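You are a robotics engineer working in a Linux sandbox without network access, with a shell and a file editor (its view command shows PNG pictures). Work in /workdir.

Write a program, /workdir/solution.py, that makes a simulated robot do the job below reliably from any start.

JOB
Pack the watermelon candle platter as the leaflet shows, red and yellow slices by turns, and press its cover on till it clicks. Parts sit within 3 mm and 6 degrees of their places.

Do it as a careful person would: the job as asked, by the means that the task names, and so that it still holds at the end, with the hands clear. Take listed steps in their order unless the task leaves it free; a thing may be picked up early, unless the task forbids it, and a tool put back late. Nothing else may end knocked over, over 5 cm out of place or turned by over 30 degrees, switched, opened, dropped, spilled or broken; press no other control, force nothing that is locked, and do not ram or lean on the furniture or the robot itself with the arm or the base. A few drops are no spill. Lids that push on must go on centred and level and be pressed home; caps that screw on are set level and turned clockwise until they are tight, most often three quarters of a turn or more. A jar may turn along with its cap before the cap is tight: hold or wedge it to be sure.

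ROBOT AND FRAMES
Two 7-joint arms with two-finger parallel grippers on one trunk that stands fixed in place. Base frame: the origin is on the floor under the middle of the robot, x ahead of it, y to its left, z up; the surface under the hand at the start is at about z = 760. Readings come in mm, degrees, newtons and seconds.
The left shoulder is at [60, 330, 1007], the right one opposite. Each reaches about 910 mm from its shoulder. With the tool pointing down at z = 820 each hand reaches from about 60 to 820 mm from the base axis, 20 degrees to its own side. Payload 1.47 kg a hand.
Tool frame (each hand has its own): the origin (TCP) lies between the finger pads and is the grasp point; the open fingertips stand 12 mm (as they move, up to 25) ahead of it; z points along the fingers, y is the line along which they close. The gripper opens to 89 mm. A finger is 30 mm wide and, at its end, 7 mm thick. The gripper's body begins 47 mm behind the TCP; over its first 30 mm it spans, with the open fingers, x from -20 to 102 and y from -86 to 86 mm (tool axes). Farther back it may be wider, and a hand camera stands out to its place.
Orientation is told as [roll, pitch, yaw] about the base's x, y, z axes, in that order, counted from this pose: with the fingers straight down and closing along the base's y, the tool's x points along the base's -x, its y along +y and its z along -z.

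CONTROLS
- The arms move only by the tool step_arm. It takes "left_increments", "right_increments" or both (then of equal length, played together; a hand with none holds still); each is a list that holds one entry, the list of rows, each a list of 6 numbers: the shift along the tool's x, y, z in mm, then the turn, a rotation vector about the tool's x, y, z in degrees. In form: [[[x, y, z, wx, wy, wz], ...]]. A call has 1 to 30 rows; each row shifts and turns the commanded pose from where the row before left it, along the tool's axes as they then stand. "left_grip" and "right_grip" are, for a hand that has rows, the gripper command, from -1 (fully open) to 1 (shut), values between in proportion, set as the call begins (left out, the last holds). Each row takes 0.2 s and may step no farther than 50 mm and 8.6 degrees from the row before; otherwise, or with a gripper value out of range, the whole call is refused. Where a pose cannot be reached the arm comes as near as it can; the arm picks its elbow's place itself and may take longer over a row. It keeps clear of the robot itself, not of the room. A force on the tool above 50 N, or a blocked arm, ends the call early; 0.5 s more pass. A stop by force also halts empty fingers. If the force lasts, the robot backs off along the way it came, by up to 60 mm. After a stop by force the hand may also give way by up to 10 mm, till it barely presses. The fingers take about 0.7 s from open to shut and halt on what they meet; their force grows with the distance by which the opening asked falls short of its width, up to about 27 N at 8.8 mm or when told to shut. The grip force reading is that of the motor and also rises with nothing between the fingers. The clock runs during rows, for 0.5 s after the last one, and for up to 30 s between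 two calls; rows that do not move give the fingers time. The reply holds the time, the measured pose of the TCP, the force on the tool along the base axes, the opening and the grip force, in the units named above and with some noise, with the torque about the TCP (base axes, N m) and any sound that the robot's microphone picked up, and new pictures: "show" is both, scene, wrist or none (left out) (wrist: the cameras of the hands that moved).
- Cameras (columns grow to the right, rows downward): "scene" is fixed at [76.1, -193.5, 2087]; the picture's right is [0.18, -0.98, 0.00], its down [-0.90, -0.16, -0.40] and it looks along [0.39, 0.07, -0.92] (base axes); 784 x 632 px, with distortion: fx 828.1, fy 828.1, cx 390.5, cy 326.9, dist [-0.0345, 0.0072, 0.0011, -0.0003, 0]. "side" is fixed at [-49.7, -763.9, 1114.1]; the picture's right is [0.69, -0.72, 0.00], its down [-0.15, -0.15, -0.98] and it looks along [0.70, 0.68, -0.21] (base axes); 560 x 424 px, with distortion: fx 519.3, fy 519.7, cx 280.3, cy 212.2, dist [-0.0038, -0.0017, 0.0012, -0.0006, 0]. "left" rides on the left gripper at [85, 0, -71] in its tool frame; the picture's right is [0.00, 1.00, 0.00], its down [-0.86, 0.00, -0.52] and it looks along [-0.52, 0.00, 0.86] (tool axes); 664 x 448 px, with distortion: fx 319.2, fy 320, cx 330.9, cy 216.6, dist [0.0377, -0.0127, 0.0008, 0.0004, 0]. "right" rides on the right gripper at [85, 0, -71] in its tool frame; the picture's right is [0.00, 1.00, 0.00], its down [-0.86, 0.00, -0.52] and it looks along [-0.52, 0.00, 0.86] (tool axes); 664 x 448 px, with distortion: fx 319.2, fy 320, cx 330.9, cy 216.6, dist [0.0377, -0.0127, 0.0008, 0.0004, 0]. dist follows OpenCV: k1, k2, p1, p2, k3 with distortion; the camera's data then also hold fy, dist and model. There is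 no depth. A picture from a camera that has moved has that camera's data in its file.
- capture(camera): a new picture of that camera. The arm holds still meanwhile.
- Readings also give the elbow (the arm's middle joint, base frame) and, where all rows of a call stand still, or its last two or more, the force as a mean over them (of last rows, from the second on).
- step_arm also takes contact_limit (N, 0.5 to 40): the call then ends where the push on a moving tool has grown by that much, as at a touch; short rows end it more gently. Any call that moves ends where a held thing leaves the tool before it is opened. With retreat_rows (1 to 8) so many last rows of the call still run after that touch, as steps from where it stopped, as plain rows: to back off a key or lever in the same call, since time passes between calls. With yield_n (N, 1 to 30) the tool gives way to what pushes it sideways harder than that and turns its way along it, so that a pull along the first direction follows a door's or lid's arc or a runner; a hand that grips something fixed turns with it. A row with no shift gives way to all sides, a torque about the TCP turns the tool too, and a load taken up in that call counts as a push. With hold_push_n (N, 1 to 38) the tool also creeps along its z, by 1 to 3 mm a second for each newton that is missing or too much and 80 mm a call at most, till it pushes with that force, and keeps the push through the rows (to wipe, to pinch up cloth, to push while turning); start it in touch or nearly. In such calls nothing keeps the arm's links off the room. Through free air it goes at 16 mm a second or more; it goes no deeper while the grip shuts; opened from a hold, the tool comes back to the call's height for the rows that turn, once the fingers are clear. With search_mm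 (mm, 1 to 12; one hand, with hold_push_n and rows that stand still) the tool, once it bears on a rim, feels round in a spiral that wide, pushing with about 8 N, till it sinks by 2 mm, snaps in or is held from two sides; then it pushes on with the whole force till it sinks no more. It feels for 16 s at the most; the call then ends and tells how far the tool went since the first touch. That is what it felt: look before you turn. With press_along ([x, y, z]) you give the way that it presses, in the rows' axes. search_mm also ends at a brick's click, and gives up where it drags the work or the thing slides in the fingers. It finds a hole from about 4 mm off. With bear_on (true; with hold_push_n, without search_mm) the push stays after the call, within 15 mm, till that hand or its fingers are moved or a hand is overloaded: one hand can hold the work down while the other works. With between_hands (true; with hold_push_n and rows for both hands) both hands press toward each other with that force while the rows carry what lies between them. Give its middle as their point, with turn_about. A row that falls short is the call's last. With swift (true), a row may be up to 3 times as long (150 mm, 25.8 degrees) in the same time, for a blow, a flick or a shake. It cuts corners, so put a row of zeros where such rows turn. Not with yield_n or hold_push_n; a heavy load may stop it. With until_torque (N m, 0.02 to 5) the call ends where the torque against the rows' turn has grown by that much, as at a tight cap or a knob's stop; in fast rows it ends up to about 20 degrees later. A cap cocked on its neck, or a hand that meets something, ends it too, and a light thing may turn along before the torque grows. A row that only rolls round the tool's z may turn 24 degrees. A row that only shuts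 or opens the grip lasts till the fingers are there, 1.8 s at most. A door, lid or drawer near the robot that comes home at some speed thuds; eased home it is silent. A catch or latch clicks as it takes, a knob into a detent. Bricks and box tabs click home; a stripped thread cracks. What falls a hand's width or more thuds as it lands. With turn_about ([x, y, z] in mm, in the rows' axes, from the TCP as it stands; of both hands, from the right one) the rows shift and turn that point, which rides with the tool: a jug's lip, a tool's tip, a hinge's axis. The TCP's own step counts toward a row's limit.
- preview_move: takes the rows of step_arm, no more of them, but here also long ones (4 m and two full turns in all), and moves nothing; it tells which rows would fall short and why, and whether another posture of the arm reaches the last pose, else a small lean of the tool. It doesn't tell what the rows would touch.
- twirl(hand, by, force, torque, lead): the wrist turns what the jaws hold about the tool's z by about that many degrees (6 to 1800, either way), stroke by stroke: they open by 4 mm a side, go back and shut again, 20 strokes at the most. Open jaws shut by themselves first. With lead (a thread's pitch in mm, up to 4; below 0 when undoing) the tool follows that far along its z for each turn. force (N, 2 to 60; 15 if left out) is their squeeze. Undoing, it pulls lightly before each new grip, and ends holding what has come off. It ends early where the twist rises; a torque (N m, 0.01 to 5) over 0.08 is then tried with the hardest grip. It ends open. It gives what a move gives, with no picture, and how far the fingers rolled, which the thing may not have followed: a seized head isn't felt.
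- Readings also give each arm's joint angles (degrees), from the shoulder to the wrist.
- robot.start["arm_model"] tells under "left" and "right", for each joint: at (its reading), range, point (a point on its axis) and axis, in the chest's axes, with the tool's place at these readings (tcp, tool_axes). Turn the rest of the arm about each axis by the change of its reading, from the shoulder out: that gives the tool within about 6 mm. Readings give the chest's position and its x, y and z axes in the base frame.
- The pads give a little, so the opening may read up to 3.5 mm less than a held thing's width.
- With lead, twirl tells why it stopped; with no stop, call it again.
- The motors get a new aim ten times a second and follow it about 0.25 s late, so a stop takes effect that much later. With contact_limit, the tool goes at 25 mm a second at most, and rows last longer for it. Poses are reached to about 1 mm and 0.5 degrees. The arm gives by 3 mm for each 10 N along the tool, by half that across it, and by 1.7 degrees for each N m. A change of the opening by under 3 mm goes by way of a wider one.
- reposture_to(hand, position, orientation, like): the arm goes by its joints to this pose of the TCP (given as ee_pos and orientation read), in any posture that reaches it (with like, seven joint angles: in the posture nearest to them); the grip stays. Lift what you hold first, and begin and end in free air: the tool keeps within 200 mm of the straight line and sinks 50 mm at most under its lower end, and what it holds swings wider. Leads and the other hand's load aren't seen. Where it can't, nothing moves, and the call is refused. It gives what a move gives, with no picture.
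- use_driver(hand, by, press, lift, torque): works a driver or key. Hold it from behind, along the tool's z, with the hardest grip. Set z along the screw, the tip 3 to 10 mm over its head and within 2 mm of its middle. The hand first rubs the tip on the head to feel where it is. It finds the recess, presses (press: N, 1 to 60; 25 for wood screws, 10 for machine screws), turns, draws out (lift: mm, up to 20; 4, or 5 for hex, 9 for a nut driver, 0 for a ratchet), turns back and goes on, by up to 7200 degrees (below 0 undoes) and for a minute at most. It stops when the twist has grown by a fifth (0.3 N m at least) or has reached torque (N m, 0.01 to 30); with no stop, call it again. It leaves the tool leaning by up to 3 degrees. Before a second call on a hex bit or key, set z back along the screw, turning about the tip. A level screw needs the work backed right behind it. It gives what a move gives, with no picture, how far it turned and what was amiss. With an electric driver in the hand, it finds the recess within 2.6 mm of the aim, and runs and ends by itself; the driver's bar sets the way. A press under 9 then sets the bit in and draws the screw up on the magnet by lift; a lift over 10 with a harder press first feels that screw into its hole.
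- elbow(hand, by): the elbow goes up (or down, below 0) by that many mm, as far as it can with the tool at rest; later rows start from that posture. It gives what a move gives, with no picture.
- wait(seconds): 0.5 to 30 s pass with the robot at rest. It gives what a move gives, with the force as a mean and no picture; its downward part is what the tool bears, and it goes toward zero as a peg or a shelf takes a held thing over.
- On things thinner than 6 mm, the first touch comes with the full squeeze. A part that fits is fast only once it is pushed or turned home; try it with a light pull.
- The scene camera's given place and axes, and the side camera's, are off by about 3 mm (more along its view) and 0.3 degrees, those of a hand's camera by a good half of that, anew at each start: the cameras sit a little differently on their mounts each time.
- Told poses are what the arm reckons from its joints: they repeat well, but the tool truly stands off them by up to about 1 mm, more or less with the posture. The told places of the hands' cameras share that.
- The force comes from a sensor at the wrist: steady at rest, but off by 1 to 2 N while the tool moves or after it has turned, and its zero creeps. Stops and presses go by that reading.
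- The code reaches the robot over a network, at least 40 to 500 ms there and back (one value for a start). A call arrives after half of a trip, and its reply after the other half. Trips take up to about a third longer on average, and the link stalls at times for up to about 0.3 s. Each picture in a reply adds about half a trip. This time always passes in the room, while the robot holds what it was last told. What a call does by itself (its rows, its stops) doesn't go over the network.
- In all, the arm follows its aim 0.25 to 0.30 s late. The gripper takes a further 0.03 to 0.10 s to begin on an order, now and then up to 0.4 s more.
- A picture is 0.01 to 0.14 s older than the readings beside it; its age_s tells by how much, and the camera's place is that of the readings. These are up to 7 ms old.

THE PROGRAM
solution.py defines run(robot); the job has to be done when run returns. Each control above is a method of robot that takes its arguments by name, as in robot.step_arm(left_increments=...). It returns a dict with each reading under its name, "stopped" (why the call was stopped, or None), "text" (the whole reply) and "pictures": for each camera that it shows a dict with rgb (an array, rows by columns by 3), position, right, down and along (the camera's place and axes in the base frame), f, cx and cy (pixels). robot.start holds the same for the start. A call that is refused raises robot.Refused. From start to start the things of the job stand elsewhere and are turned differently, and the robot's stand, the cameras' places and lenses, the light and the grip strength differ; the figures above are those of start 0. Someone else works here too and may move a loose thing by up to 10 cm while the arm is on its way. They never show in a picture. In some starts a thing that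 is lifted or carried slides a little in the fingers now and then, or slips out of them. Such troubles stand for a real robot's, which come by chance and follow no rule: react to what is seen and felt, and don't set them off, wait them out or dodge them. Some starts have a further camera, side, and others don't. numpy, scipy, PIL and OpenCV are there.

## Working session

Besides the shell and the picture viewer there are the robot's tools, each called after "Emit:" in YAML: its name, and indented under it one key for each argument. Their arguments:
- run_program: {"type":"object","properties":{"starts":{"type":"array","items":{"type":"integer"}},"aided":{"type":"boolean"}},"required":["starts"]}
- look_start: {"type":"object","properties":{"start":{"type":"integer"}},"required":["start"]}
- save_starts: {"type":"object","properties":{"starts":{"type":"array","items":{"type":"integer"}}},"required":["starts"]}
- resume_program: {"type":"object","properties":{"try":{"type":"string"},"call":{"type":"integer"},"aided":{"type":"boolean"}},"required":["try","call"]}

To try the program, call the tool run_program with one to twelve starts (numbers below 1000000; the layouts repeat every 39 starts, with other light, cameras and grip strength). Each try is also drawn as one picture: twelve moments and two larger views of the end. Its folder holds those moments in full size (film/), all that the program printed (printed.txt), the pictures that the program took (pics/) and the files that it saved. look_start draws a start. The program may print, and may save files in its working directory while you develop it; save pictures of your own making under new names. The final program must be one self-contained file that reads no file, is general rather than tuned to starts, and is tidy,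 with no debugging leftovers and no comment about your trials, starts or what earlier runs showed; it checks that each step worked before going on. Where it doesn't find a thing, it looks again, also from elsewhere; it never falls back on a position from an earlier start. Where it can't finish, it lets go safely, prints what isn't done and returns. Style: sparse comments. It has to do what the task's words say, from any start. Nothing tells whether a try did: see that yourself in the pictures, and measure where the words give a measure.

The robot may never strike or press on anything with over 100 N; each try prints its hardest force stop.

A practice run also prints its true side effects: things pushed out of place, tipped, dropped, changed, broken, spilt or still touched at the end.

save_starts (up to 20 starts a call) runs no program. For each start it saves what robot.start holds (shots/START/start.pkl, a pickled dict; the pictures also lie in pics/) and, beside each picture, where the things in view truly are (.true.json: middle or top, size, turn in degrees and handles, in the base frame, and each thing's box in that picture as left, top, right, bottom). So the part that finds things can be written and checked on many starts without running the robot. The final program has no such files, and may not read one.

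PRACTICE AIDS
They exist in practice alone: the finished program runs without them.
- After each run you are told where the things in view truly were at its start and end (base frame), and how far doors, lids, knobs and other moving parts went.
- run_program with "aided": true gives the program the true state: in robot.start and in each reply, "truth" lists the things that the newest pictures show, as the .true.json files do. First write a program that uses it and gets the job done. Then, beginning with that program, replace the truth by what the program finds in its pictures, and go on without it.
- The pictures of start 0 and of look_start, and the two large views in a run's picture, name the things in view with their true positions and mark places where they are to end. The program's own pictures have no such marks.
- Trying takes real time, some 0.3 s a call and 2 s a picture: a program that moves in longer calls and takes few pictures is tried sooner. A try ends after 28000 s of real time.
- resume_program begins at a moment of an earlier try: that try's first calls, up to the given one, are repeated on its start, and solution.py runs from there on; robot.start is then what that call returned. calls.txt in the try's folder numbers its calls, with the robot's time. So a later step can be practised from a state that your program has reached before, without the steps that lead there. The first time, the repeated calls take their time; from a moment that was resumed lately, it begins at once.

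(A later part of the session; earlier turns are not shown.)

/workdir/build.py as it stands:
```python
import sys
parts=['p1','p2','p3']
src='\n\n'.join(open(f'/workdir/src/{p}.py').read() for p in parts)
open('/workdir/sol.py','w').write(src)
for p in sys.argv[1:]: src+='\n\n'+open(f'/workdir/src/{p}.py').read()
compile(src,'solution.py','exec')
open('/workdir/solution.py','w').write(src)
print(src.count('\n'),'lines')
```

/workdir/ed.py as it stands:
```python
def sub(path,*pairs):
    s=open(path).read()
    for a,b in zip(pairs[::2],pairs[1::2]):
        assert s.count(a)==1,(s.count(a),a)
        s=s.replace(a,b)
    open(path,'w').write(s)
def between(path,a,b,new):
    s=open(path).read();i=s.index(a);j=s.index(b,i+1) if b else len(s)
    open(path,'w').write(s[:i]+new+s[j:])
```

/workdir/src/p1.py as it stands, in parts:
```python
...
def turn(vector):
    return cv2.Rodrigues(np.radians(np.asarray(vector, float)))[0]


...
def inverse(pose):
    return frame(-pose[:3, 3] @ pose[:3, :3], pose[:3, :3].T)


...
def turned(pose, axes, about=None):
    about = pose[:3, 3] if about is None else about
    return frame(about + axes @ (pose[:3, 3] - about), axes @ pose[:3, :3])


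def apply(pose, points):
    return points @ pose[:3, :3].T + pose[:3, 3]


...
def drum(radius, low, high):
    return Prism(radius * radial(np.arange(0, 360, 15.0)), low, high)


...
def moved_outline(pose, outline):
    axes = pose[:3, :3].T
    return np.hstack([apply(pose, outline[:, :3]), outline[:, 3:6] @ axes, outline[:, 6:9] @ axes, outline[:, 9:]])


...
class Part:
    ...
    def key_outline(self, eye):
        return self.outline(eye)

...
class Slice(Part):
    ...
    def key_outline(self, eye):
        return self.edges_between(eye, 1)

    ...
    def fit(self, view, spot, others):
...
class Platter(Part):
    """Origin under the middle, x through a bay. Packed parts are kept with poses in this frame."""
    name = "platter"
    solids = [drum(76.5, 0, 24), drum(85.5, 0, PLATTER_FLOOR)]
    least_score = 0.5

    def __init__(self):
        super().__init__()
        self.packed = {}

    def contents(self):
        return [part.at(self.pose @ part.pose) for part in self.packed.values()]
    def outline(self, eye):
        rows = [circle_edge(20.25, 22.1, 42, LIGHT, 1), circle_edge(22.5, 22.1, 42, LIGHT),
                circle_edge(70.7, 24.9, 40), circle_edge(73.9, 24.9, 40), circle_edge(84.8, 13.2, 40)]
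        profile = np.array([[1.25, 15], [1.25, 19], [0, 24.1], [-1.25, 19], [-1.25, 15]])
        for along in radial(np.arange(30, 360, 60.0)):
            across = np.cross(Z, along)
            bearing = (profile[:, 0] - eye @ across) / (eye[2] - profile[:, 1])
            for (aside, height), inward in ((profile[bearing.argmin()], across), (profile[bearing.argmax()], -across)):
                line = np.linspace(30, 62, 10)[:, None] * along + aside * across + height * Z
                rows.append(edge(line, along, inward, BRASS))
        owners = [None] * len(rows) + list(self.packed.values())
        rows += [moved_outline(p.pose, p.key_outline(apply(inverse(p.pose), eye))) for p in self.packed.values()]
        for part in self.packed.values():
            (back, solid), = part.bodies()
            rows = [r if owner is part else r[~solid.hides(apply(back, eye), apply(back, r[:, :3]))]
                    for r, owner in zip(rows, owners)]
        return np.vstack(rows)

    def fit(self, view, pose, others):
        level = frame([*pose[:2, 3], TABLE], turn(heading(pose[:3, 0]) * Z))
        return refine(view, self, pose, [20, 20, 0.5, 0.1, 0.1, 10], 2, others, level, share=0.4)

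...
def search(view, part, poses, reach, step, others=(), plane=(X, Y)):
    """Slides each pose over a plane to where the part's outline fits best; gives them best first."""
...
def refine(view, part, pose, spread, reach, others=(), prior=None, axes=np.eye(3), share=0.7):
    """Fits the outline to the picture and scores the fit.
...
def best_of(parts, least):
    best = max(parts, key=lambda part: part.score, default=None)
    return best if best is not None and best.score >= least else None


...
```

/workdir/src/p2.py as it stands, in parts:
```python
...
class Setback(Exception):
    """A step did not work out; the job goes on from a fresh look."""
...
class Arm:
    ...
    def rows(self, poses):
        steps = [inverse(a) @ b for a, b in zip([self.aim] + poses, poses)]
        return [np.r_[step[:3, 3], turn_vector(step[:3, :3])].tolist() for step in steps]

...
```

```bash
cd /workdir && cat src/p3.py
```

```text
# The job

Stance = namedtuple("Stance", "cost tool opening")
Move = namedtuple("Move", "cost part arm hold pick slot")
STAGING_COST, BLOCKED_COST = 20.0, 100.0
ENTRY = 13.0


class Job:
    def __init__(self, robot):
        self.robot = robot
        self.arms = [Arm(robot, side) for side in ("left", "right")]
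        self.kinds = [Slice(RED), Slice(YELLOW), Candle(), Cover()]
        self.platter = Platter()
        self.loose = []
        self.closed = False
        self.overview = None

    # What is known

    def things(self, but=None):
        fixed = [] if self.platter.pose is None else [self.platter] + self.platter.contents()
        return fixed + [part for part in self.loose if part is not but]

    def left_to_pack(self, kind):
        return 0 if self.closed else kind.count - sum(part.name == kind.name for part in self.platter.packed.values())

    def due(self):
        return next((kind for kind in self.kinds if self.left_to_pack(kind)), None)

    def loose_of(self, kind):
        return [part for part in self.loose if part.name == kind.name]

    def unseen(self, kind):
        held = sum(arm.load.name == kind.name for arm in self.arms if arm.load)
        return self.left_to_pack(kind) - len(self.loose_of(kind)) - held

    def free_slots(self, kind):
        packed = self.platter.packed
        if not isinstance(kind, Slice):
            return [] if kind.name in packed else [kind.name]
        bays = {slot: part for slot, part in packed.items() if isinstance(part, Slice)}
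        return [slot for slot in range(6) if slot not in bays
                and all(((slot - other) % 2 == 0) == (part.colour == kind.colour) for other, part in bays.items())]

    # Looking

    def observe(self, view):
        """Brings all that is known up to date with a picture."""
        held = [arm.held() for arm in self.arms if arm.load]
        platter_seen = self.observe_platter(view, self.loose + held)
        for part in list(self.loose):
            others = self.things(but=part) + held
            if view.sees(part, others, 0.6):
                seen = part.track(view, others)
                if seen:
                    part.pose, part.score = seen.pose, seen.score
                else:
                    self.loose.remove(part)
        if not held:
            for kind in self.kinds:
                if self.unseen(kind) > 0 and (view is self.overview or kind is self.due()):
                    found = sorted(kind.find(view, self.things()), key=lambda part: -part.score)
                    self.loose += found[:self.unseen(kind)]
        if platter_seen and view.scale(self.platter.pose[:3, 3]) > 1:
            self.check_packing(view, held)

    def observe_platter(self, view, others):
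        platter, seen = self.platter, None
        if platter.pose is not None:
            if not view.sees(platter, others, 0.35):
                return False
            seen = platter.track(view, others)
        seen = seen or best_of(platter.find(view, others), 0)
        if seen or view is self.overview:
            platter.pose = seen and seen.pose
        platter.score = seen.score if seen else 0.0
        return bool(seen)

    def seated(self, view, part, slot, others):
        """The part in the platter's frame if it sits level in this slot, else None."""
        seat = self.platter.pose @ part.seat(slot)
        if np.linalg.norm((part.pose - seat)[:3, 3]) > 6 or tilt(part.pose) > 9:
            return None
        spread = [2, 2, 0.1, 0.05, 0.05, part.spread[-1]]
        level = refine(view, part, shifted(seat, (part.pose - seat)[:3, 3] * [0.5, 0.5, 0]), spread, 2.5, others)
        if level.score < part.score - 0.12 or differ(seat, level.pose, 2.8, 4):
            return None
        return level.at(inverse(self.platter.pose) @ level.pose, level.score)

    def check_packing(self, view, held):
        """Counts as packed just those parts that are seen to sit in their places."""
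        packed = self.platter.packed
        for slot in list(packed):
            was = packed.pop(slot)
            part, others = was.at(self.platter.pose @ was.pose), self.things() + held
            seen = view.sees(part, others, 0.4) and part.track(view, others)
            now = self.seated(view, seen, slot, others) if seen else was
            if now:
                packed[slot] = now
            else:
                self.loose.append(seen)
        for part in list(self.loose):
            for slot in [] if isinstance(part, Cover) else self.free_slots(part):
                now = self.seated(view, part, slot, self.things(but=part) + held)
                if now:
                    packed[slot] = now
                    self.loose.remove(part)

    def look(self, arm):
        view = arm.look()
        if arm.load:
            self.check_load(arm, view)
        self.observe(view)

    def check_load(self, arm, view):
        """Measures how the load sits in the fingers."""
        part, axes, others = arm.held(), arm.tool[:3, :3], self.things()

        def fit(pose):
            return refine(view, part, pose, [6, 1, 6, 1.5, 4, 2], 2.5, others, axes=axes, share=0.4)

        fits = [fit(part.pose)]
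        if fits[0].score < 0.8:
            poses = [turned(part.pose, turn(angle * axes[:, 1])) for angle in range(-40, 41, 10)]
            fits += map(fit, search(view, part, poses, 16, 1.5, others, axes.T[::2])[:3])
        seen = best_of(fits, part.least_score)
        if not seen:
            raise Setback(f"the {part.name} does not sit in the fingers as it should")
        arm.load = seen.at(inverse(arm.tool) @ seen.pose, seen.score)

    def lacking(self):
        return self.platter.pose is None or self.unseen(self.due()) > 0

    def survey(self):
        """Looks over the table from above, and then with each hand for what is still missing."""
        for arm in self.arms:
            arm.park(self.things())
        picture = self.robot.capture(camera="scene")["pictures"]["scene"]
        axes = Rotation.from_matrix(np.transpose([picture[key] for key in ("right", "down", "along")])).as_matrix()
        self.overview = View(picture, frame(picture["position"], axes))
        self.observe(self.overview)
        for x, y in ((500, 80), (480, 300), (330, 200), (500, -80), (450, -320), (330, -200)):
            if self.lacking():
                arm = self.arms[y < 0]
                self.travel(arm, arm.upright(np.array([x, y, TABLE + 210])) @ frame(axes=turn(20 * Y)))
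                self.look(arm)

    # Planning

    def stances(self, part, things, gaps=(0,), slack=(0,)):
        """For each arm and hold that works on a part at its pose, the best way to stand there."""
        floor = min(TABLE + BOARD, max(part.corners()[:, 2].min(), TABLE) + 2)
        shapes = [(gap, hand_points(part.width + gap)) for gap in gaps]
        found = {}
        for arm, (index, hold) in itertools.product(self.arms, enumerate(part.holds)):
            options = []
            for twist, angle in itertools.product(part.twists, slack):
                tool = part.pose @ twist @ hold
                tool = turned(tool, turn(angle * tool[:3, 0]), part.pose[:3, 3])
                options.append((arm.effort(shifted(tool, 30 * Z)) + abs(angle) + index / 40, tool))
            for cost, tool in sorted(options, key=lambda option: option[0]):
                if cost < np.inf and (arm, index) not in found:
                    for gap, points in shapes:
                        if clearance(apply(tool, points), things, floor) > -0.3:
                            found[arm, index] = Stance(cost + (gap < gaps[0]) / 2, tool, part.width + gap)
                            break
        return found

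    def puts(self, kind, slot):
        fixed = [self.platter] + self.platter.contents()
        return self.stances(kind.at(self.platter.pose @ kind.seat(slot)), fixed)

    def picks(self, part):
        slack = (0, -9, 9, -18, 18) if isinstance(part, Slice) else (0,)
        return self.stances(part, self.things(but=part), (14, 7), slack)

    def best_move(self, part, picks, puts=(), slot=None):
        """The cheapest way straight to the slot, else to a free spot for a new grip."""
        moves = [Move(BLOCKED_COST, part, None, None, None, None)]
        for (arm, index), pick in picks.items():
            moves.append(Move(pick.cost + STAGING_COST, part, arm, part.holds[index], pick, None))
            if (arm, index) in puts:
                moves.append(moves[-1]._replace(cost=pick.cost + puts[arm, index].cost, slot=slot))
        return min(moves, key=lambda move: move.cost)

    def plan(self):
        """The next move; slices are shared out among the bays so that all of them go in with least effort."""
        due = self.due()
        parts = [part for part in self.loose if type(part) is type(due)]
        puts = {slot: self.puts(due, slot) for slot in {slot for part in parts for slot in self.free_slots(part)}}
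        choices = []
        for part in parts:
            picks = self.picks(part)
            choices.append({slot: self.best_move(part, picks, puts[slot], slot) for slot in self.free_slots(part)})

        def by_turns(slots):
            return (all(slot in choice for slot, choice in zip(slots, choices))
                    and (len(slots) == 1 or len({(slot + part.colour) % 2 for slot, part in zip(slots, parts)}) == 1))

        ways = [[choice[slot] for slot, choice in zip(slots, choices)]
                for slots in itertools.permutations(puts, len(parts)) if by_turns(slots)]
        way = min(ways, key=lambda moves: sum(move.cost for move in moves))
        move = min((move for move in way if move.part.name == due.name), key=self.urgency)
        return move if move.arm else self.make_room(move.part)

    def urgency(self, move):
        return move.cost + (apart(move.arm.tool, move.part.pose) / 100 if move.arm else 0)

    def make_room(self, part):
        for other in sorted(self.loose, key=lambda other: apart(other.pose, part.pose)):
            move = self.best_move(other, self.picks(other))
            if move.arm and other.distance(part.pose[:3, 3]) < 50:
                return move
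        raise Setback(f"no hand can get at the {part.name}")

    def free_spots(self, radius):
        """Level, empty places among the things of the job, where the table is known to be."""
        view = self.overview
        places, plan, framed = view.from_above(np.dstack([view.rg, view.gb, view.light / 4]), TABLE + 4)
        plan = cv2.blur(plan, (3, 3))
        disc = cv2.getStructuringElement(cv2.MORPH_ELLIPSE, (2 * int((radius + 12) / 3) + 1,) * 2)
        even = framed & (cv2.morphologyEx(plan, cv2.MORPH_GRADIENT, disc).max(-1) < 0.1)
        hull = cv2.convexHull(np.array(self.on_table, np.float32))
        spots = []
        for place in places[::2, ::2][even[::2, ::2]]:
            if (cv2.pointPolygonTest(hull, place[:2], False) >= 0
                    and all(np.linalg.norm(place - spot) > 45 for spot in spots)
                    and all(thing.distance(place + 10 * Z) > radius + 28 for thing in self.things())):
                spots.append(place)
        return spots

    # Handling

    def travel(self, arm, goal, **options):
        for other in self.arms:
            if other is not arm:
                other.park(self.things())
        arm.travel(goal, self.things(), **options)

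    def pick_up(self, move):
        """Looks twice on the way down and grips; False if the part is not where the plan took it to be."""
        arm, part = move.arm, move.part
        planned = part.pose
        stance = inverse(planned) @ move.pick.tool
        self.travel(arm, move.pick.tool @ frame(-60 * Z), opening=FULL_OPENING, show="wrist")
        self.look(arm)
        if part not in self.loose or differ(planned, part.pose, 20, 6):
            return False
        planned = part.pose
        arm.go(planned @ stance @ frame(-28 * Z), pace=8, opening=move.pick.opening, show="wrist")
        self.look(arm)
        if part not in self.loose or differ(planned, part.pose, 6, 6):
            self.withdraw(arm)
            return False
        goal = part.pose @ stance
        if arm.go(goal @ frame(-24 * Z), goal @ frame(-4 * Z), pace=5, contact_limit=5):
            arm.go(goal, pace=3, contact_limit=5)
        if differ(arm.tool, goal, 3, 3):
            raise Setback(f"the fingers met something beside the {part.name}")
        arm.set_opening(part.width - 10)
        if not -3 < arm.opening - part.width < 5:
            raise Setback(f"the fingers did not close squarely on the {part.name}")
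        self.loose.remove(part)
        self.origin = part.pose
        inside = inverse(arm.tool) @ part.pose
        arm.load = part.at(shifted(inside, -inside[1, 3] * Y))
        arm.go(shifted(arm.aim, 22 * Z), pace=6)
        return True

    def release(self, arm):
        part, arm.load = arm.held(), None
        self.loose.append(part)
        if arm.push > 5:
            arm.go(shifted(arm.aim, min(0.2 * arm.push, 6) * Z))
        arm.set_opening(part.width + 8)
        self.withdraw(arm)
        self.look(arm)

    def withdraw(self, arm):
        arm.go(arm.within_reach(shifted(arm.aim, 22 * Z - 8 * arm.tool[:3, 2])), pace=8)
        arm.go(arm.within_reach(shifted(arm.aim, 12 * Z - 25 * arm.tool[:3, 2])), opening=FULL_OPENING, show="wrist")

    def set_down(self, arm):
        """Puts the load on a free spot, as nearly upright as it will go and turned to suit its next move."""
        load, things = arm.load, self.things()
        points = hand_points(load.width + 8)
        options = []
        for spot in self.free_spots(load.radius) or [self.origin[:3, 3]]:
            for rest, yaw in itertools.product(load.rests, range(0, 360, 30)):
                part = load.at(frame([*spot[:2], 0], turn(yaw * Z) @ rest))
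                part.pose = shifted(part.pose, (TABLE + BOARD - part.corners()[:, 2].min()) * Z)
                tool = part.pose @ inverse(load.pose)
                cost = arm.effort(tool) + tilt(part.pose) / 10 + apart(tool, arm.tool) / 200
                if cost < np.inf and clearance(apply(tool, points), things, TABLE) > 10:
                    options.append((cost, part, tool))
        if not options:
            raise Setback(f"there is no free spot for the {load.name}")
        options.sort(key=lambda option: option[0])
        wanted = set() if self.platter.pose is None else {k for s in self.free_slots(load) for k in self.puts(load, s)}
        tool = next((tool for _, part, tool in options[:80] if wanted & set(self.stances(part, things))), options[0][2])
        self.travel(arm, shifted(tool, 25 * Z))
        self.put_down(arm, 45)

    def put_down(self, arm, depth):
        arm.go(shifted(arm.aim, -depth * Z), pace=2, contact_limit=4)
        self.release(arm)

    def insert(self, arm, slot):
        name = arm.load.name
        seats = [arm.load.seat(slot) @ twist for twist in arm.load.twists]
        seat = min(seats, key=lambda seat: arm.effort(self.platter.pose @ shifted(seat, 30 * Z) @ inverse(arm.load.pose)))
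        aside = 6.0 if isinstance(arm.load, Slice) and {(slot + 1) % 6, (slot - 1) % 6} & set(self.platter.packed) else 0.0

        def aim(x, y, height):
            return self.platter.pose @ seat @ frame([x, y, height]) @ inverse(arm.load.pose)

        def look():
            self.look(arm)
            if not self.platter.score:
                raise Setback("the platter is not where it was")
            if self.due().name != name or slot not in self.free_slots(arm.load):
                raise Setback("the platter is not packed as it was")
            if clearance(apply(aim(0, 0, 0), hand_points(arm.opening)), self.things(), TABLE) < -1:
                raise Setback(f"the {name} has shifted too far in the fingers")

        for _ in range(4):
            self.travel(arm, aim(aside, 0, arm.load.hover), show="wrist")
            look()
            if not differ(arm.tool, aim(aside, 0, arm.load.hover), 15, 10):
                break
        arm.go(aim(aside, 0, arm.load.hover - 10), pace=6)
        if arm.go(aim(aside, 0, arm.load.hover - 14), aim(aside, 0, ENTRY + 2), pace=5, contact_limit=5):
            arm.go(aim(0, 0, ENTRY + 1), pace=2, show="wrist")
        for x, y in ((0, 0), (0, 0), (0.8, 0), (-0.8, 0), (0, 1), (0, -1)):
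            look()
            arm.go(aim(x, y, ENTRY - 1), aim(x, y, -0.8), pace=1.6, contact_limit=4)
            height = (arm.tool - aim(0, 0, 0))[2, 3]
            if self.press_home(arm, height) if isinstance(arm.load, Cover) else height < 2.5:
                self.release(arm)
                return
            arm.go(shifted(arm.aim, max(ENTRY + 2 - height, 4) * Z), pace=4, show="wrist")
        raise Setback(f"the {name} did not go into its place")

    def press_home(self, arm, height):
        if "heard" not in arm.reply["text"] and height < 7:
            arm.go(shifted(arm.aim, -12 * Z), pace=1, contact_limit=20)
        self.closed = "snap" in arm.reply["text"]
        return self.closed

    def advance(self):
        if self.lacking():
            self.survey()
        if self.platter.pose is None or not self.loose_of(self.due()):
            raise Setback(f"the {'platter' if self.platter.pose is None else self.due().name} is nowhere to be seen")
        self.on_table += [thing.pose[:2, 3] for thing in self.things()]
        move = self.plan()
        if self.pick_up(move):
            if move.slot is None:
                self.look(move.arm)
                self.set_down(move.arm)
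            else:
                self.insert(move.arm, move.slot)

    def free_hands(self):
        for arm in self.arms:
            if arm.load:
                try:
                    self.set_down(arm)
                except (Setback, self.robot.Refused):
                    if arm.load:
                        self.put_down(arm, arm.held().corners()[:, 2].min() - TABLE + 3)
            if arm.opening < FULL_OPENING - 2:
                arm.set_opening(arm.opening + 6)
                self.withdraw(arm)

    def run(self):
        self.on_table = []
        upset = False
        for _ in range(16):
            try:
                if upset:
                    self.free_hands()
                    self.survey()
                    upset = False
                self.advance()
            except (Setback, self.robot.Refused) as setback:
                print(f"Setback: {setback}")
                upset = True
            if self.closed:
                break
        self.free_hands()
        for arm in self.arms:
            arm.park(self.things())
        undone = [f"{self.left_to_pack(kind)} x {kind.name}" for kind in self.kinds if self.left_to_pack(kind)]
        print("Not done: " + ", ".join(undone) if undone else "The platter is packed and its cover has clicked on.")


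def run(robot):
    Job(robot).run()
```

```bash
cd /workdir && sed -n 368,412p src/p1.py; cat src/dev.py; cat ed.py; cat e1.py | head -30; cat lg; cat rq.py rp.py rz.py
```

```text
        pale = ramp(np.hypot(view.rg, view.gb - 0.04), 0.14, 0.07) * ramp(view.light - usual, -0.3, 0.5)
        found = []
        for spot in view.spots(pale, TABLE + 40, 20, 0.12, 6):
            standing = [frame([*spot[:2], TABLE + self.HALF + z]) for z in (0, BOARD)]
            lying = [frame([*spot[:2], TABLE + self.radius + 4], turn(yaw * Z) @ turn(90 * Y))
                     for yaw in range(0, 180, 15)]
            for pose in search(view, self, standing, 24, 2, others):
                found.append(refine(view, self, pose, [50, 50, 5, 2, 2, 0.01], 3, others))
            for pose in search(view, self, lying, 24, 3, others)[:2]:
                found.append(refine(view, self, pose, [5, 50, 50, 30, 4, 0.01], 4, others, axes=pose[:3, :3]))

        def is_wax(part):
            rg, gb, light = tint(view, part)
            return np.hypot(rg, gb - 0.05) < 0.1 and light > usual - 0.1

        return [part for part in found if part.score > 0.78 and is_wax(part)]


class Cover(Part):
    """Origin on top of the knob."""
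    name = "cover"
    KNOB, ROOF, FOOT = 13.85, -20.2, -88.7
    count, width, radius, hover = 1, 2 * KNOB, 80.0, 72.0
    solids = [drum(KNOB, ROOF, 0), drum(radius, FOOT, ROOF)]
    spread = [20, 20, 20, 3, 3, 0.01]
    holds = holds(0, width, [(0, 18, -15), (25, 18, -10), (40, 18, -3)], [90])

    def seat(self, slot):
        return frame((PLATTER_FLOOR + 0.5 - self.FOOT) * Z)

    def key_outline(self, eye):
        return drum_outline(eye, self.KNOB, -11.3, 0, creases=False)

    def outline(self, eye):
        hem = circle_edge(79.3, self.FOOT + 0.3, 90)
        return np.vstack([self.key_outline(eye), circle_edge(78.3, self.ROOF, 90),
                          hem[hem[:, :2] @ eye[:2] > 85 ** 2]])

    def find(self, view, others):
        tan = np.clip(view.gb, -0.1, 0.3) * (1 - view.paints[..., :LIGHT].max(-1))
        found = []
        for spot in view.spots(tan, TABLE + BOARD - self.FOOT, 14, 0.05, 6):
            for pose in search(view, self, [frame(spot - z * Z) for z in (0, BOARD)], 15, 1.5):
                found.append(refine(view, self, pose, [50, 50, 3, 1.5, 1.5, 0.01], 2))

# ---- dev harness
import sys, time, pickle, traceback
np.set_printoptions(precision=1, suppress=True, linewidth=200)
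_log = None
def L(*a):
    print(*a, file=_log)
def _ps(p):
    return '%s %s y%.1f t%.1f s%.2f' % (p.name[:3], p.pose[:3, 3], heading(p.pose[:3, 0]), tilt(p.pose), p.score)
def _d(a, b):
    e = inverse(a) @ b
    return np.r_[e[:3, 3], turn_vector(e[:3, :3])]
class _Robot:
    def __init__(s, r):
        s.r, s.start, s.Refused, s.n, s.pic, s.t = r, r.start, r.Refused, 0, None, 0
    def __getattr__(s, name):
        def call(**k):
            s.n += 1
            if HOOK: HOOK(s, name, k)
            try: o = getattr(s.r, name)(**k)
            except s.Refused as e:
                L('  #%d %s REFUSED %s' % (s.n, name, e)); raise
            h = 'left' if 'left_increments' in k or k.get('hand') == 'left' else 'right'
            x = [l[:150] for l in o['text'].split('\n') if not l.startswith(('left_', 'right_', 'chest', 'time', 'every row', 'picture', 'left joints', 'right joints'))]
            s.t = o.get('time', s.t)
            if name == 'preview_move':
                if x: L('  #%d preview' % s.n, x)
            elif h + '_ee_pos' in o:
                L('  #%d %s %s n%d' % (s.n, name[:4], h[0], len(k.get(h + '_increments', [[]])[0])), o[h + '_ee_pos'], o[h + '_orientation'], 'F', o[h + '_force'], 'w', o[h + '_width'], 'q', np.round(o[h + '_joint angles'][4:]), 't', o['time'], x or '')
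            if o.get('pictures'): s.pic = o
            return o
        return call
HOOK = None
_looks = []
def _st(p): return (p.name, p.pose, p.score)
def _wrap(cls, name, before=None, after=None):
    f = getattr(cls, name)
    def g(self, *a, **k):
        if before: before(self, *a)
        o = f(self, *a, **k)
        if after: after(self, o, *a)
        return o
    setattr(cls, name, g)
def _save(j, view, arm=None):
    o = j.robot.pic; (cam, p), = o['pictures'].items()
    _looks.append(dict(n=j.robot.n, cam=cam, pic={k: v for k, v in p.items() if k != 'rgb'}, png=cv2.imencode('.png', p['rgb'])[1], pose=frame(view.eye, view.axes),
        tool=arm and arm.tool, opening=arm and arm.opening, load=arm and arm.load and _st(arm.load), loose=[_st(p) for p in j.loose], platter=j.platter.pose,
        packed={k: _st(p) for k, p in j.platter.packed.items()}, truth=o.get('truth')))
def _obs0(j, view):
    j._t = time.process_time()
    if view is j.overview: _save(j, view)
def _obs1(j, o, view):
    L('LOOK %d (#%d) %.1fs' % (len(_looks) - 1, j.robot.n, time.process_time() - j._t), _ps(j.platter) if j.platter.pose is not None else None)
    L('   loose', ' | '.join(_ps(p) for p in j.loose))
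    if j.platter.packed: L('   packed', ' | '.join('%s %s s%.2f' % (str(k)[:1], _d(p.seat(k), p.pose), p.score) for k, p in j.platter.packed.items()))
    T = j.robot.pic.get('truth')
    if T: L('   truth', ' | '.join('%s %s y%s t%s' % (t['name'][:8], t['centre'], t.get('yaw'), t.get('tilt')) for t in T if t['name'].endswith(('candle', 'cover', 'platter'))))
_wrap(Job, 'observe', _obs0, _obs1)
_wrap(Arm, 'look', after=lambda a, v: _save(_job, v, a))
def _cl0(j, a, v): a._old = a.load.pose
_wrap(Job, 'check_load', _cl0, lambda j, o, a, v: L('LOAD', a.load.name, 'shift', (a.load.pose - a._old)[:3, 3], 'turn', turn_vector(a.load.pose[:3, :3] @ a._old[:3, :3].T), 's%.2f' % a.load.score))
_wrap(Job, 'plan', after=lambda j, m: L('PLAN', _ps(m.part), m.arm.side, 'lean %d' % round(angle_between(m.hold[:3, 2], -Z)), 'open', m.pick.opening, 'slot', m.slot, 'cost %.1f' % m.cost))
for _n in ('insert', 'set_down', 'release', 'survey', 'free_hands'):
    _wrap(Job, _n, before=lambda j, *a, n=_n: L(n.upper()))
_init = Setback.__init__
Setback.__init__ = lambda s, m: (L('SETBACK', m), _init(s, m))[1]
def run(robot):
    global _log, _job
    _log = open('log.txt', 'w', buffering=1)
    t0 = time.time()
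    try:
        _job = Job(_Robot(robot))
        L('calib', [(a.camera[:3, 3] - CAMERA_PLACE, round(a.camera_score, 2)) for a in _job.arms])
        _job.run()
    except Exception:
        L(traceback.format_exc()); print(traceback.format_exc()[-600:])
    finally:
        pickle.dump(_looks, open('looks.pkl', 'wb'))
        L('END calls', _job.robot.n, 'looks', len(_looks), 'cpu %d real %d' % (time.process_time(), time.time() - t0))
def sub(path,*pairs):
    s=open(path).read()
    for a,b in zip(pairs[::2],pairs[1::2]):
        assert s.count(a)==1,(s.count(a),a)
        s=s.replace(a,b)
    open(path,'w').write(s)
def between(path,a,b,new):
    s=open(path).read();i=s.index(a);j=s.index(b,i+1) if b else len(s)
    open(path,'w').write(s[:i]+new+s[j:])
from ed import *
P='src/p1.py'
sub(P,'24.0, 58.9, 62.8, 67.9,','24.0, 58.85, 63.0, 67.85,',
'''    def outline(self, eye):
        facing = np.einsum("nfk,nk->nf", self.faces, eye - self.edges[:, :3]) > 0
        return self.edges[facing[:, 0] != facing[:, 1]]
''','''    def edges_between(self, eye, faces_seen):
        return self.edges[(np.einsum("nfk,nk->nf", self.faces, eye - self.edges[:, :3]) > 0).sum(1) == faces_seen]

    def key_outline(self, eye):
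        return self.edges_between(eye, 1)

    def outline(self, eye):
        creases = self.edges_between(eye, 2)
        creases[:, -1] = ANY
        return np.vstack([self.key_outline(eye), creases])
''',
'moved_outline(p.pose, p.outline(apply','moved_outline(p.pose, p.key_outline(apply',
'''        response = jump * ramp(likeness, 0, 0.15) if window < 2.5 else likeness
''','''        likeness = np.maximum(likeness, 0.27 * ramp(jump, 0, 24) * (colours < LIGHT))
        response = jump * ramp(likeness, 0, 0.15) if window < 3.5 else likeness
''',
'''    offsets, sure = view.match(view.project(points), normals, colours, 2.4)
''','''    slack = np.clip(0.5 * view.scale(pose[:3, 3]), 0.8, 1.15)
    offsets, sure = view.match(view.project(points), normals, colours, 3 * slack)
''','ramp(abs(offsets), 1.6, 0.8)','ramp(abs(offsets), 2 * slack, slack)')
P='src/p2.py'
sub(P,'''        self.read(start)
''','''        self.read(start)
        self.aim = self.tool
#!/bin/bash
# lg RUN FROM TO [width]: log lines between call numbers
f=$(ls -d /workdir/runs/$(printf %03d $1)_*)/log.txt
awk -v a=$2 -v b=$3 '/^  #/{n=substr($1,2)+0} n>=a&&n<=b' $f | grep -vE "${5:-^   (loose|truth)}" | cut -c1-${4:-200}
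from rp import *
def d(a,b):
    e=inverse(a)@b;return np.r_[e[:2,3],turn_vector(e[:3,:3])[2]].round(1)
Ls=looks(sys.argv[1])
for i in (eval(sys.argv[2]+',') if len(sys.argv)>2 else range(len(Ls))):
    j,a,v=state(Ls[i]);o='';t0=time.time();j.platter.score=-1
    try:
        if a.load:
            old=a.load.pose;j.check_load(a,v);o='L%.2f %s %s'%(a.load.score,(a.load.pose-old)[:3,3].round(1),turn_vector(a.load.pose[:3,:3]@old[:3,:3].T).round(1))
    except Setback as e:o='LOADFAIL'
    j.observe(v)
    if j.platter.score>=0:
        o+=' P%.2f %s'%(j.platter.score,j.platter.pose[:3,3].round(1))+''.join(' %s:%.2f'%(str(k)[0],p.score) for k,p in j.platter.packed.items())
    print(i,Ls[i]['cam'][0],o,'|',' '.join('%s%.2f'%(p.name[0],p.score) for p in j.loose),'%.1fs'%(time.time()-t0))
import sys,pickle,glob,time
from sol import *
from lib0 import sheet
np.set_printoptions(precision=2,suppress=True,linewidth=170)
K={k.name:k for k in (Slice(RED),Slice(YELLOW),Candle(),Cover())}
def P(s): return K[s[0]].at(s[1],s[2])
def looks(run): return pickle.load(open(glob.glob('/workdir/runs/%03d_*'%int(run))[0]+'/looks.pkl','rb'))
class A:
    def held(s): return s.load.at(s.tool@s.load.pose)
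def state(l):
    pic=dict(l['pic'],rgb=cv2.imdecode(l['png'],1))
    bl=[(inverse(l['tool']),s) for s in finger_solids(l['opening'])] if l['tool'] is not None else []
    v=View(pic,l['pose'],bl);v.raw=pic['rgb']
    j=object.__new__(Job);j.kinds=list(K.values());j.platter=Platter();j.platter.pose=l['platter'];j.platter.packed={k:P(s) for k,s in l['packed'].items()}
    j.loose=[P(s) for s in l['loose']];j.closed=False;j.overview=v if l['cam']=='scene' else None
    a=A();a.tool=l['tool'];a.opening=l['opening'];a.load=l['load'] and P(l['load']);j.arms=[a]
    return j,a,v
def draw(v,parts,f=1.5,crop=None,others=None):
    im=cv2.resize(v.raw,None,fx=f,fy=f,interpolation=cv2.INTER_CUBIC)
    for p in parts:
        if p is None or p.pose is None:continue
        Q=v.edges(p.outline,p.pose,[o for o in (parts if others is None else others) if o is not p and o is not None and o.pose is not None])[0]
        for u in v.project(Q):cv2.circle(im,tuple((((u+.5)*f-.5)*8).astype(int)),8,(0,255,255),-1,cv2.LINE_AA,3)
        cv2.putText(im,'%.2f'%p.score,tuple((v.project(p.pose[:3,3])*f).astype(int)),0,.5,(0,0,255),2)
    if crop is not None:
        c,r=crop;u=(v.project(c)*f).astype(int);u=np.clip(u,r,np.array(im.shape[1::-1])-r);im=im[u[1]-r:u[1]+r,u[0]-r:u[0]+r]
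    return im
def ps(p): return p and '%s %s y%.1f t%.1f s%.2f'%(p.name[:3],p.pose[:3,3].round(1),heading(p.pose[:3,0]),tilt(p.pose),p.score)
if __name__=='__main__':
    Ls=looks(sys.argv[1]);ims=[];f=float(sys.argv[3]) if len(sys.argv)>3 else 1
    for i in eval(sys.argv[2]+','):
        j,a,v=state(Ls[i])
        try:
            if a.load:j.check_load(a,v)
        except Setback as e:print(i,e)
        j.observe(v)
        h=[a.load.at(a.held().pose,a.load.score)] if a.load else []
        ims.append(draw(v,[j.platter]+j.loose+h,f));cv2.putText(ims[-1],str(i),(5,20),0,.7,(255,255,0),2)
    sheet(ims,min(len(ims),int(2000/ims[0].shape[1])),'v/a.png')
from rp import *
def zoom(v,p,others,size=640,mm=None,key=False):
    mm=mm or (220 if p.name in('platter','cover') else 100)
    c=v.project(p.pose[:3,3]+(25*Z if p.name=='platter' else 0));f=size/(mm*v.scale(p.pose[:3,3]))
    M=np.array([[f,0,size/2-f*c[0]],[0,f,size/2-f*c[1]]]);im=cv2.warpAffine(v.raw,M,(size,size),flags=cv2.INTER_CUBIC)
    Q,n,col=v.edges(p.key_outline if key else p.outline,p.pose,others)
    if len(Q):
      U=v.project(Q);off,sure=v.match(U,n,col,3.)
      for u,nn,o,s in zip(U,n,off,sure):
        T=lambda u:tuple(((M@np.r_[u,1])*8).astype(int))
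        cl=(0,255,255) if s>.5 and abs(o)<1.4 else (255,0,255) if s>.5 else (0,0,255)
        cv2.circle(im,T(u),12,cl,-1,cv2.LINE_AA,3)
        if s>.5:cv2.line(im,T(u),T(u+o*nn),cl,1,cv2.LINE_AA,3)
    return im
if __name__=='__main__':
    ims=[]
    for it in sys.argv[1:]:
        r,i,what=it.split(':');j,a,v=state(looks(r)[int(i)])
        try:
            if a.load:j.check_load(a,v)
        except Setback as e:print(e)
        old=list(j.loose);j.observe(v);h=[a.load.at(a.held().pose,a.load.score)] if a.load else []
        if what=='L':p,o=h[0],j.things()
        elif what=='P':p,o=j.platter,j.loose+h
        else:
            p=max([q for q in j.loose+old if q.name[0]==what],key=lambda q:v.scale(q.pose[:3,3])*v.framed(q.pose[:3,3]));o=j.things(but=p)+h
        ims.append(zoom(v,p,o));cv2.putText(ims[-1],it+' %.2f'%p.score,(5,20),0,.7,(255,255,0),2);print(it,ps(p))
    sheet(ims,min(3,len(ims)),'v/a.png')
```

```bash
cd /workdir && cat > e1.py <<'EOF'
from ed import *
P='src/p1.py'
sub(P,'''        rows += [moved_outline(p.pose, p.key_outline(apply(inverse(p.pose), eye))) for p in self.packed.values()]
''','''        for part in self.packed.values():
            edges = moved_outline(part.pose, part.key_outline(apply(inverse(part.pose), eye)))
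            rows.append(edges[edges[:, 2] > self.RIM])
''','''    solids = [drum(76.5, 0, 24), drum''','''    RIM = 24.0
    solids = [drum(76.5, 0, RIM), drum''')
P='src/p3.py'
between(P,'        def fit(pose):\n','        if not seen:\n            raise Setback(f"the {part.name} does not sit','''        def fit(pose, play):
            return refine(view, part, pose, [6, 1, 6, 0.7, play, 1.5], 2.5, others, axes=axes, share=0.4)

        seen = fit(part.pose, 0.3)
        if seen.score < 0.88:
            poses = [turned(part.pose, turn(angle * axes[:, 1])) for angle in range(-40, 41, 10)]
            poses = [part.pose] + search(view, part, poses, 16, 1.5, others, axes.T[::2])[:3]
            seen = best_of([fit(pose, 4) for pose in poses], seen.score + 0.06) or seen
''')
sub(P,'''        if not seen:
            raise Setback(f"the {part.name} does not sit''','''        if seen.score < part.least_score:
            raise Setback(f"the {part.name} does not sit''',
'''        self.on_table = []
        upset''','''        upset''','range(16)','range(24)',
'''        self.overview = None
''','''        self.overview = None
        self.on_table = []
        self.origin = None
''')
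EOF
python3 e1.py && python3 build.py dev && export OMP_NUM_THREADS=1 OPENBLAS_NUM_THREADS=1 && python3 rq.py 7 | head -50; ls runs; ls runs/008_start0
```

```text
1336 lines
0 s  P0.87 [ 639.7 -105.5  759.9] | r0.79 r0.79 r0.78 y0.98 y0.95 y0.88 w1.00 c1.00 4.9s
1 r  | r0.85 r1.00 r0.99 y0.97 y0.77 y0.88 w1.00 c1.00 0.1s
2 r  | r0.85 r1.00 r1.00 y0.97 y0.89 y0.88 w1.00 c1.00 0.1s
3 r L0.86 [0.5 0.  0.5] [-0.1 -0.1  0.4] P0.95 [ 644.  -105.8  759.2] | r0.85 r0.97 y0.97 y0.84 y0.88 w1.00 c1.00 0.2s
4 r L0.84 [-0.  -0.1  0. ] [ 0.1  0.1 -0.2] P0.91 [ 644.1 -105.8  759.2] | r0.85 r0.97 y0.97 y0.84 y0.88 w1.00 c1.00 0.2s
5 r  P0.93 [ 644.2 -105.9  759.2] 5:0.92 | r0.85 r0.97 y0.97 y0.84 y0.88 w1.00 c1.00 0.1s
6 r  | r0.85 r0.92 y0.97 y0.87 y0.88 w1.00 c1.00 0.0s
7 r  | r0.85 r0.97 y0.97 y0.84 y0.88 w1.00 c1.00 0.0s
8 s  P0.84 [ 639.9 -105.4  759.9] 5:0.91 | r0.77 y0.96 y0.98 y0.89 w1.00 c1.00 r0.77 1.6s
9 r  | r0.85 y0.98 y0.76 y0.88 w1.00 c1.00 r0.97 0.1s
10 r  | r0.85 y0.98 y0.71 y0.88 w1.00 c1.00 r0.96 0.0s
11 r L0.93 [-0.6 -0.1  0.3] [-0.2 -0.2 -0. ] P0.87 [ 643.7 -105.9  759.4] 5:0.91 | r0.85 y0.98 y0.71 y0.88 w0.71 c1.00 0.2s
12 r L0.90 [ 0.1 -0.  -0.1] [-0.1  0.1  0.2] P0.83 [ 643.7 -105.9  759.5] 5:0.91 | r0.85 y0.98 y0.71 y0.88 w0.71 c1.00 0.1s
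13 r  P0.83 [ 643.8 -105.8  759.3] 5:0.91 3:0.99 | r0.85 y0.98 y0.71 y0.88 w0.71 c1.00 0.1s
14 l  | r1.00 y1.00 y0.71 y0.88 w0.71 c1.00 0.1s
15 l  | r1.00 y1.00 y0.71 y0.88 w0.71 c1.00 0.0s
16 l L0.94 [0.3 0.3 0.8] [-0.6  0.3 -0.6] P0.87 [ 643.7 -106.6  759.9] 5:0.97 3:0.97 | y0.99 y0.71 y0.88 w0.71 c1.00 0.1s
17 l L0.92 [ 0.2 -0.  -0.2] [-0.1  0.   0.1] P0.86 [ 644.  -106.4  759.6] 5:0.96 3:0.97 | y0.99 y0.71 y0.88 w0.71 c1.00 0.1s
18 l  P0.90 [ 644.  -106.3  759.8] 5:0.97 3:0.97 1:0.88 | y0.99 y0.71 y0.88 w0.71 c1.00 0.1s
19 r  P0.86 [ 644.4 -106.2  759.4] 5:0.97 3:0.97 1:0.98 | y0.99 y0.93 y0.99 w0.71 c1.00 0.2s
20 r  | y0.99 y0.96 y0.98 w0.71 c1.00 0.0s
21 r  | y0.99 y0.95 y0.98 w0.71 c1.00 0.0s
22 r L0.93 [0.4 0.1 0.4] [-0.  -0.1 -0. ] P0.89 [ 643.9 -106.1  759. ] 5:0.98 3:0.97 1:0.97 | y0.99 y0.98 w0.90 c1.00 0.2s
23 r L0.88 [ 0.8 -0.2 -0.6] [-0.  -0.  -0.2] P0.90 [ 644.1 -106.1  759. ] 5:0.94 3:0.97 1:0.96 | y0.99 y0.98 w0.90 c1.00 0.1s
24 r  P0.87 [ 644.  -106.3  759.5] 5:0.89 3:0.86 1:0.96 4:0.66 | y0.99 y0.98 w0.90 c1.00 0.2s
25 r  | y0.99 y1.00 w0.90 c1.00 0.0s
26 r  | y1.00 y1.00 w0.90 c1.00 0.0s
27 r LOADFAIL P0.89 [ 644.1 -106.3  759.6] 5:0.93 3:0.91 1:0.95 4:0.87 | y0.97 w0.90 c1.00 0.3s
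28 s  P0.73 [ 639.7 -105.3  759.9] 5:0.90 3:0.84 1:0.95 4:0.71 | y0.96 w1.00 c1.00 y0.98 0.1s
29 l  | y0.96 w1.00 c1.00 y0.98 0.1s
30 l  | y0.96 w1.00 c1.00 y0.97 0.0s
31 l L0.96 [0.3 0.  0.2] [-0.2 -0.3  0.2] P0.67 [ 642.7 -106.7  759.1] 5:0.82 3:0.84 1:0.88 4:0.71 | w1.00 c1.00 y0.98 3.1s
32 s  P0.73 [ 639.7 -105.3  759.9] 5:0.90 3:0.84 1:0.95 4:0.71 | w1.00 c1.00 y0.98 y0.90 0.1s
33 r  | w1.00 c1.00 y0.96 y0.88 0.1s
34 r  | w1.00 c1.00 y0.97 y0.87 0.0s
35 r L0.89 [ 0.1 -0.1  0.1] [ 0.5  0.1 -0.2] P0.65 [ 643.8 -105.5  759.5] 5:0.96 3:0.84 1:0.90 4:0.71 | w1.00 c1.00 y0.87 0.2s
36 r L0.86 [ 0.9  0.  -0.4] [ 0.6 -0.   0.4] P0.81 [ 644.  -105.6  759.5] 5:0.89 3:0.84 1:0.86 4:0.71 | w1.00 c1.00 y0.87 0.2s
37 r  P0.76 [ 644.  -105.8  759.3] 5:0.96 3:0.66 1:0.88 4:0.71 2:0.74 | w0.79 c1.00 y0.88 0.3s
38 r  P0.81 [ 644.1 -105.6  759.3] 5:0.96 3:0.64 1:0.87 4:0.71 2:0.75 | w0.77 c1.00 y0.88 0.2s
39 r  | w0.77 c1.00 y0.97 0.0s
40 r  | w0.77 c1.00 y1.00 0.0s
41 r L0.83 [0.6 0.  0.1] [-0.7 -0.3  0.2] P0.83 [ 643.8 -105.8  759.3] 5:0.94 3:0.65 1:0.85 4:0.71 2:0.74 | w0.77 c1.00 0.4s
42 r L0.79 [ 1.9 -0.4 -1.2] [-0.5 -0.1 -0.3] P0.76 [ 643.8 -105.8  759.1] 5:0.94 3:0.66 1:0.82 4:0.71 2:0.67 | w0.77 c1.00 0.4s
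43 s  P0.73 [ 639.9 -105.6  759.9] 5:0.94 3:0.64 1:0.87 4:0.71 2:0.80 | c1.00 y0.96 w1.00 0.6s
44 r  | c1.00 y1.00 w1.00 0.0s
45 r  | c1.00 y0.99 w1.00 0.0s
46 r L0.82 [ 0.8  0.  -0.9] [-0.4 -0.3 -0.2] P0.80 [ 643.7 -105.9  759.2] 5:0.94 3:0.62 1:0.86 4:0.71 2:0.67 | c1.00 w1.00 0.5s
47 r L0.79 [ 1.  -0.1 -0.7] [-0.3 -0.  -0.2] P0.77 [ 643.7 -106.   759.1] 5:0.94 3:0.67 1:0.85 4:0.71 2:0.69 | c1.00 w1.00 0.4s
48 s  P0.72 [ 639.9 -105.6  759.9] 5:0.94 3:0.64 1:0.87 4:0.71 2:0.78 | c1.00 w1.00 y0.98 0.1s
49 r  | c1.00 w1.00 y0.99 0.0s
003_start0
004_start21
005_start21
006_start21
007_start0
008_start0
calls.txt
film
film.png
log.txt
pics
printed.txt
solution.py
```

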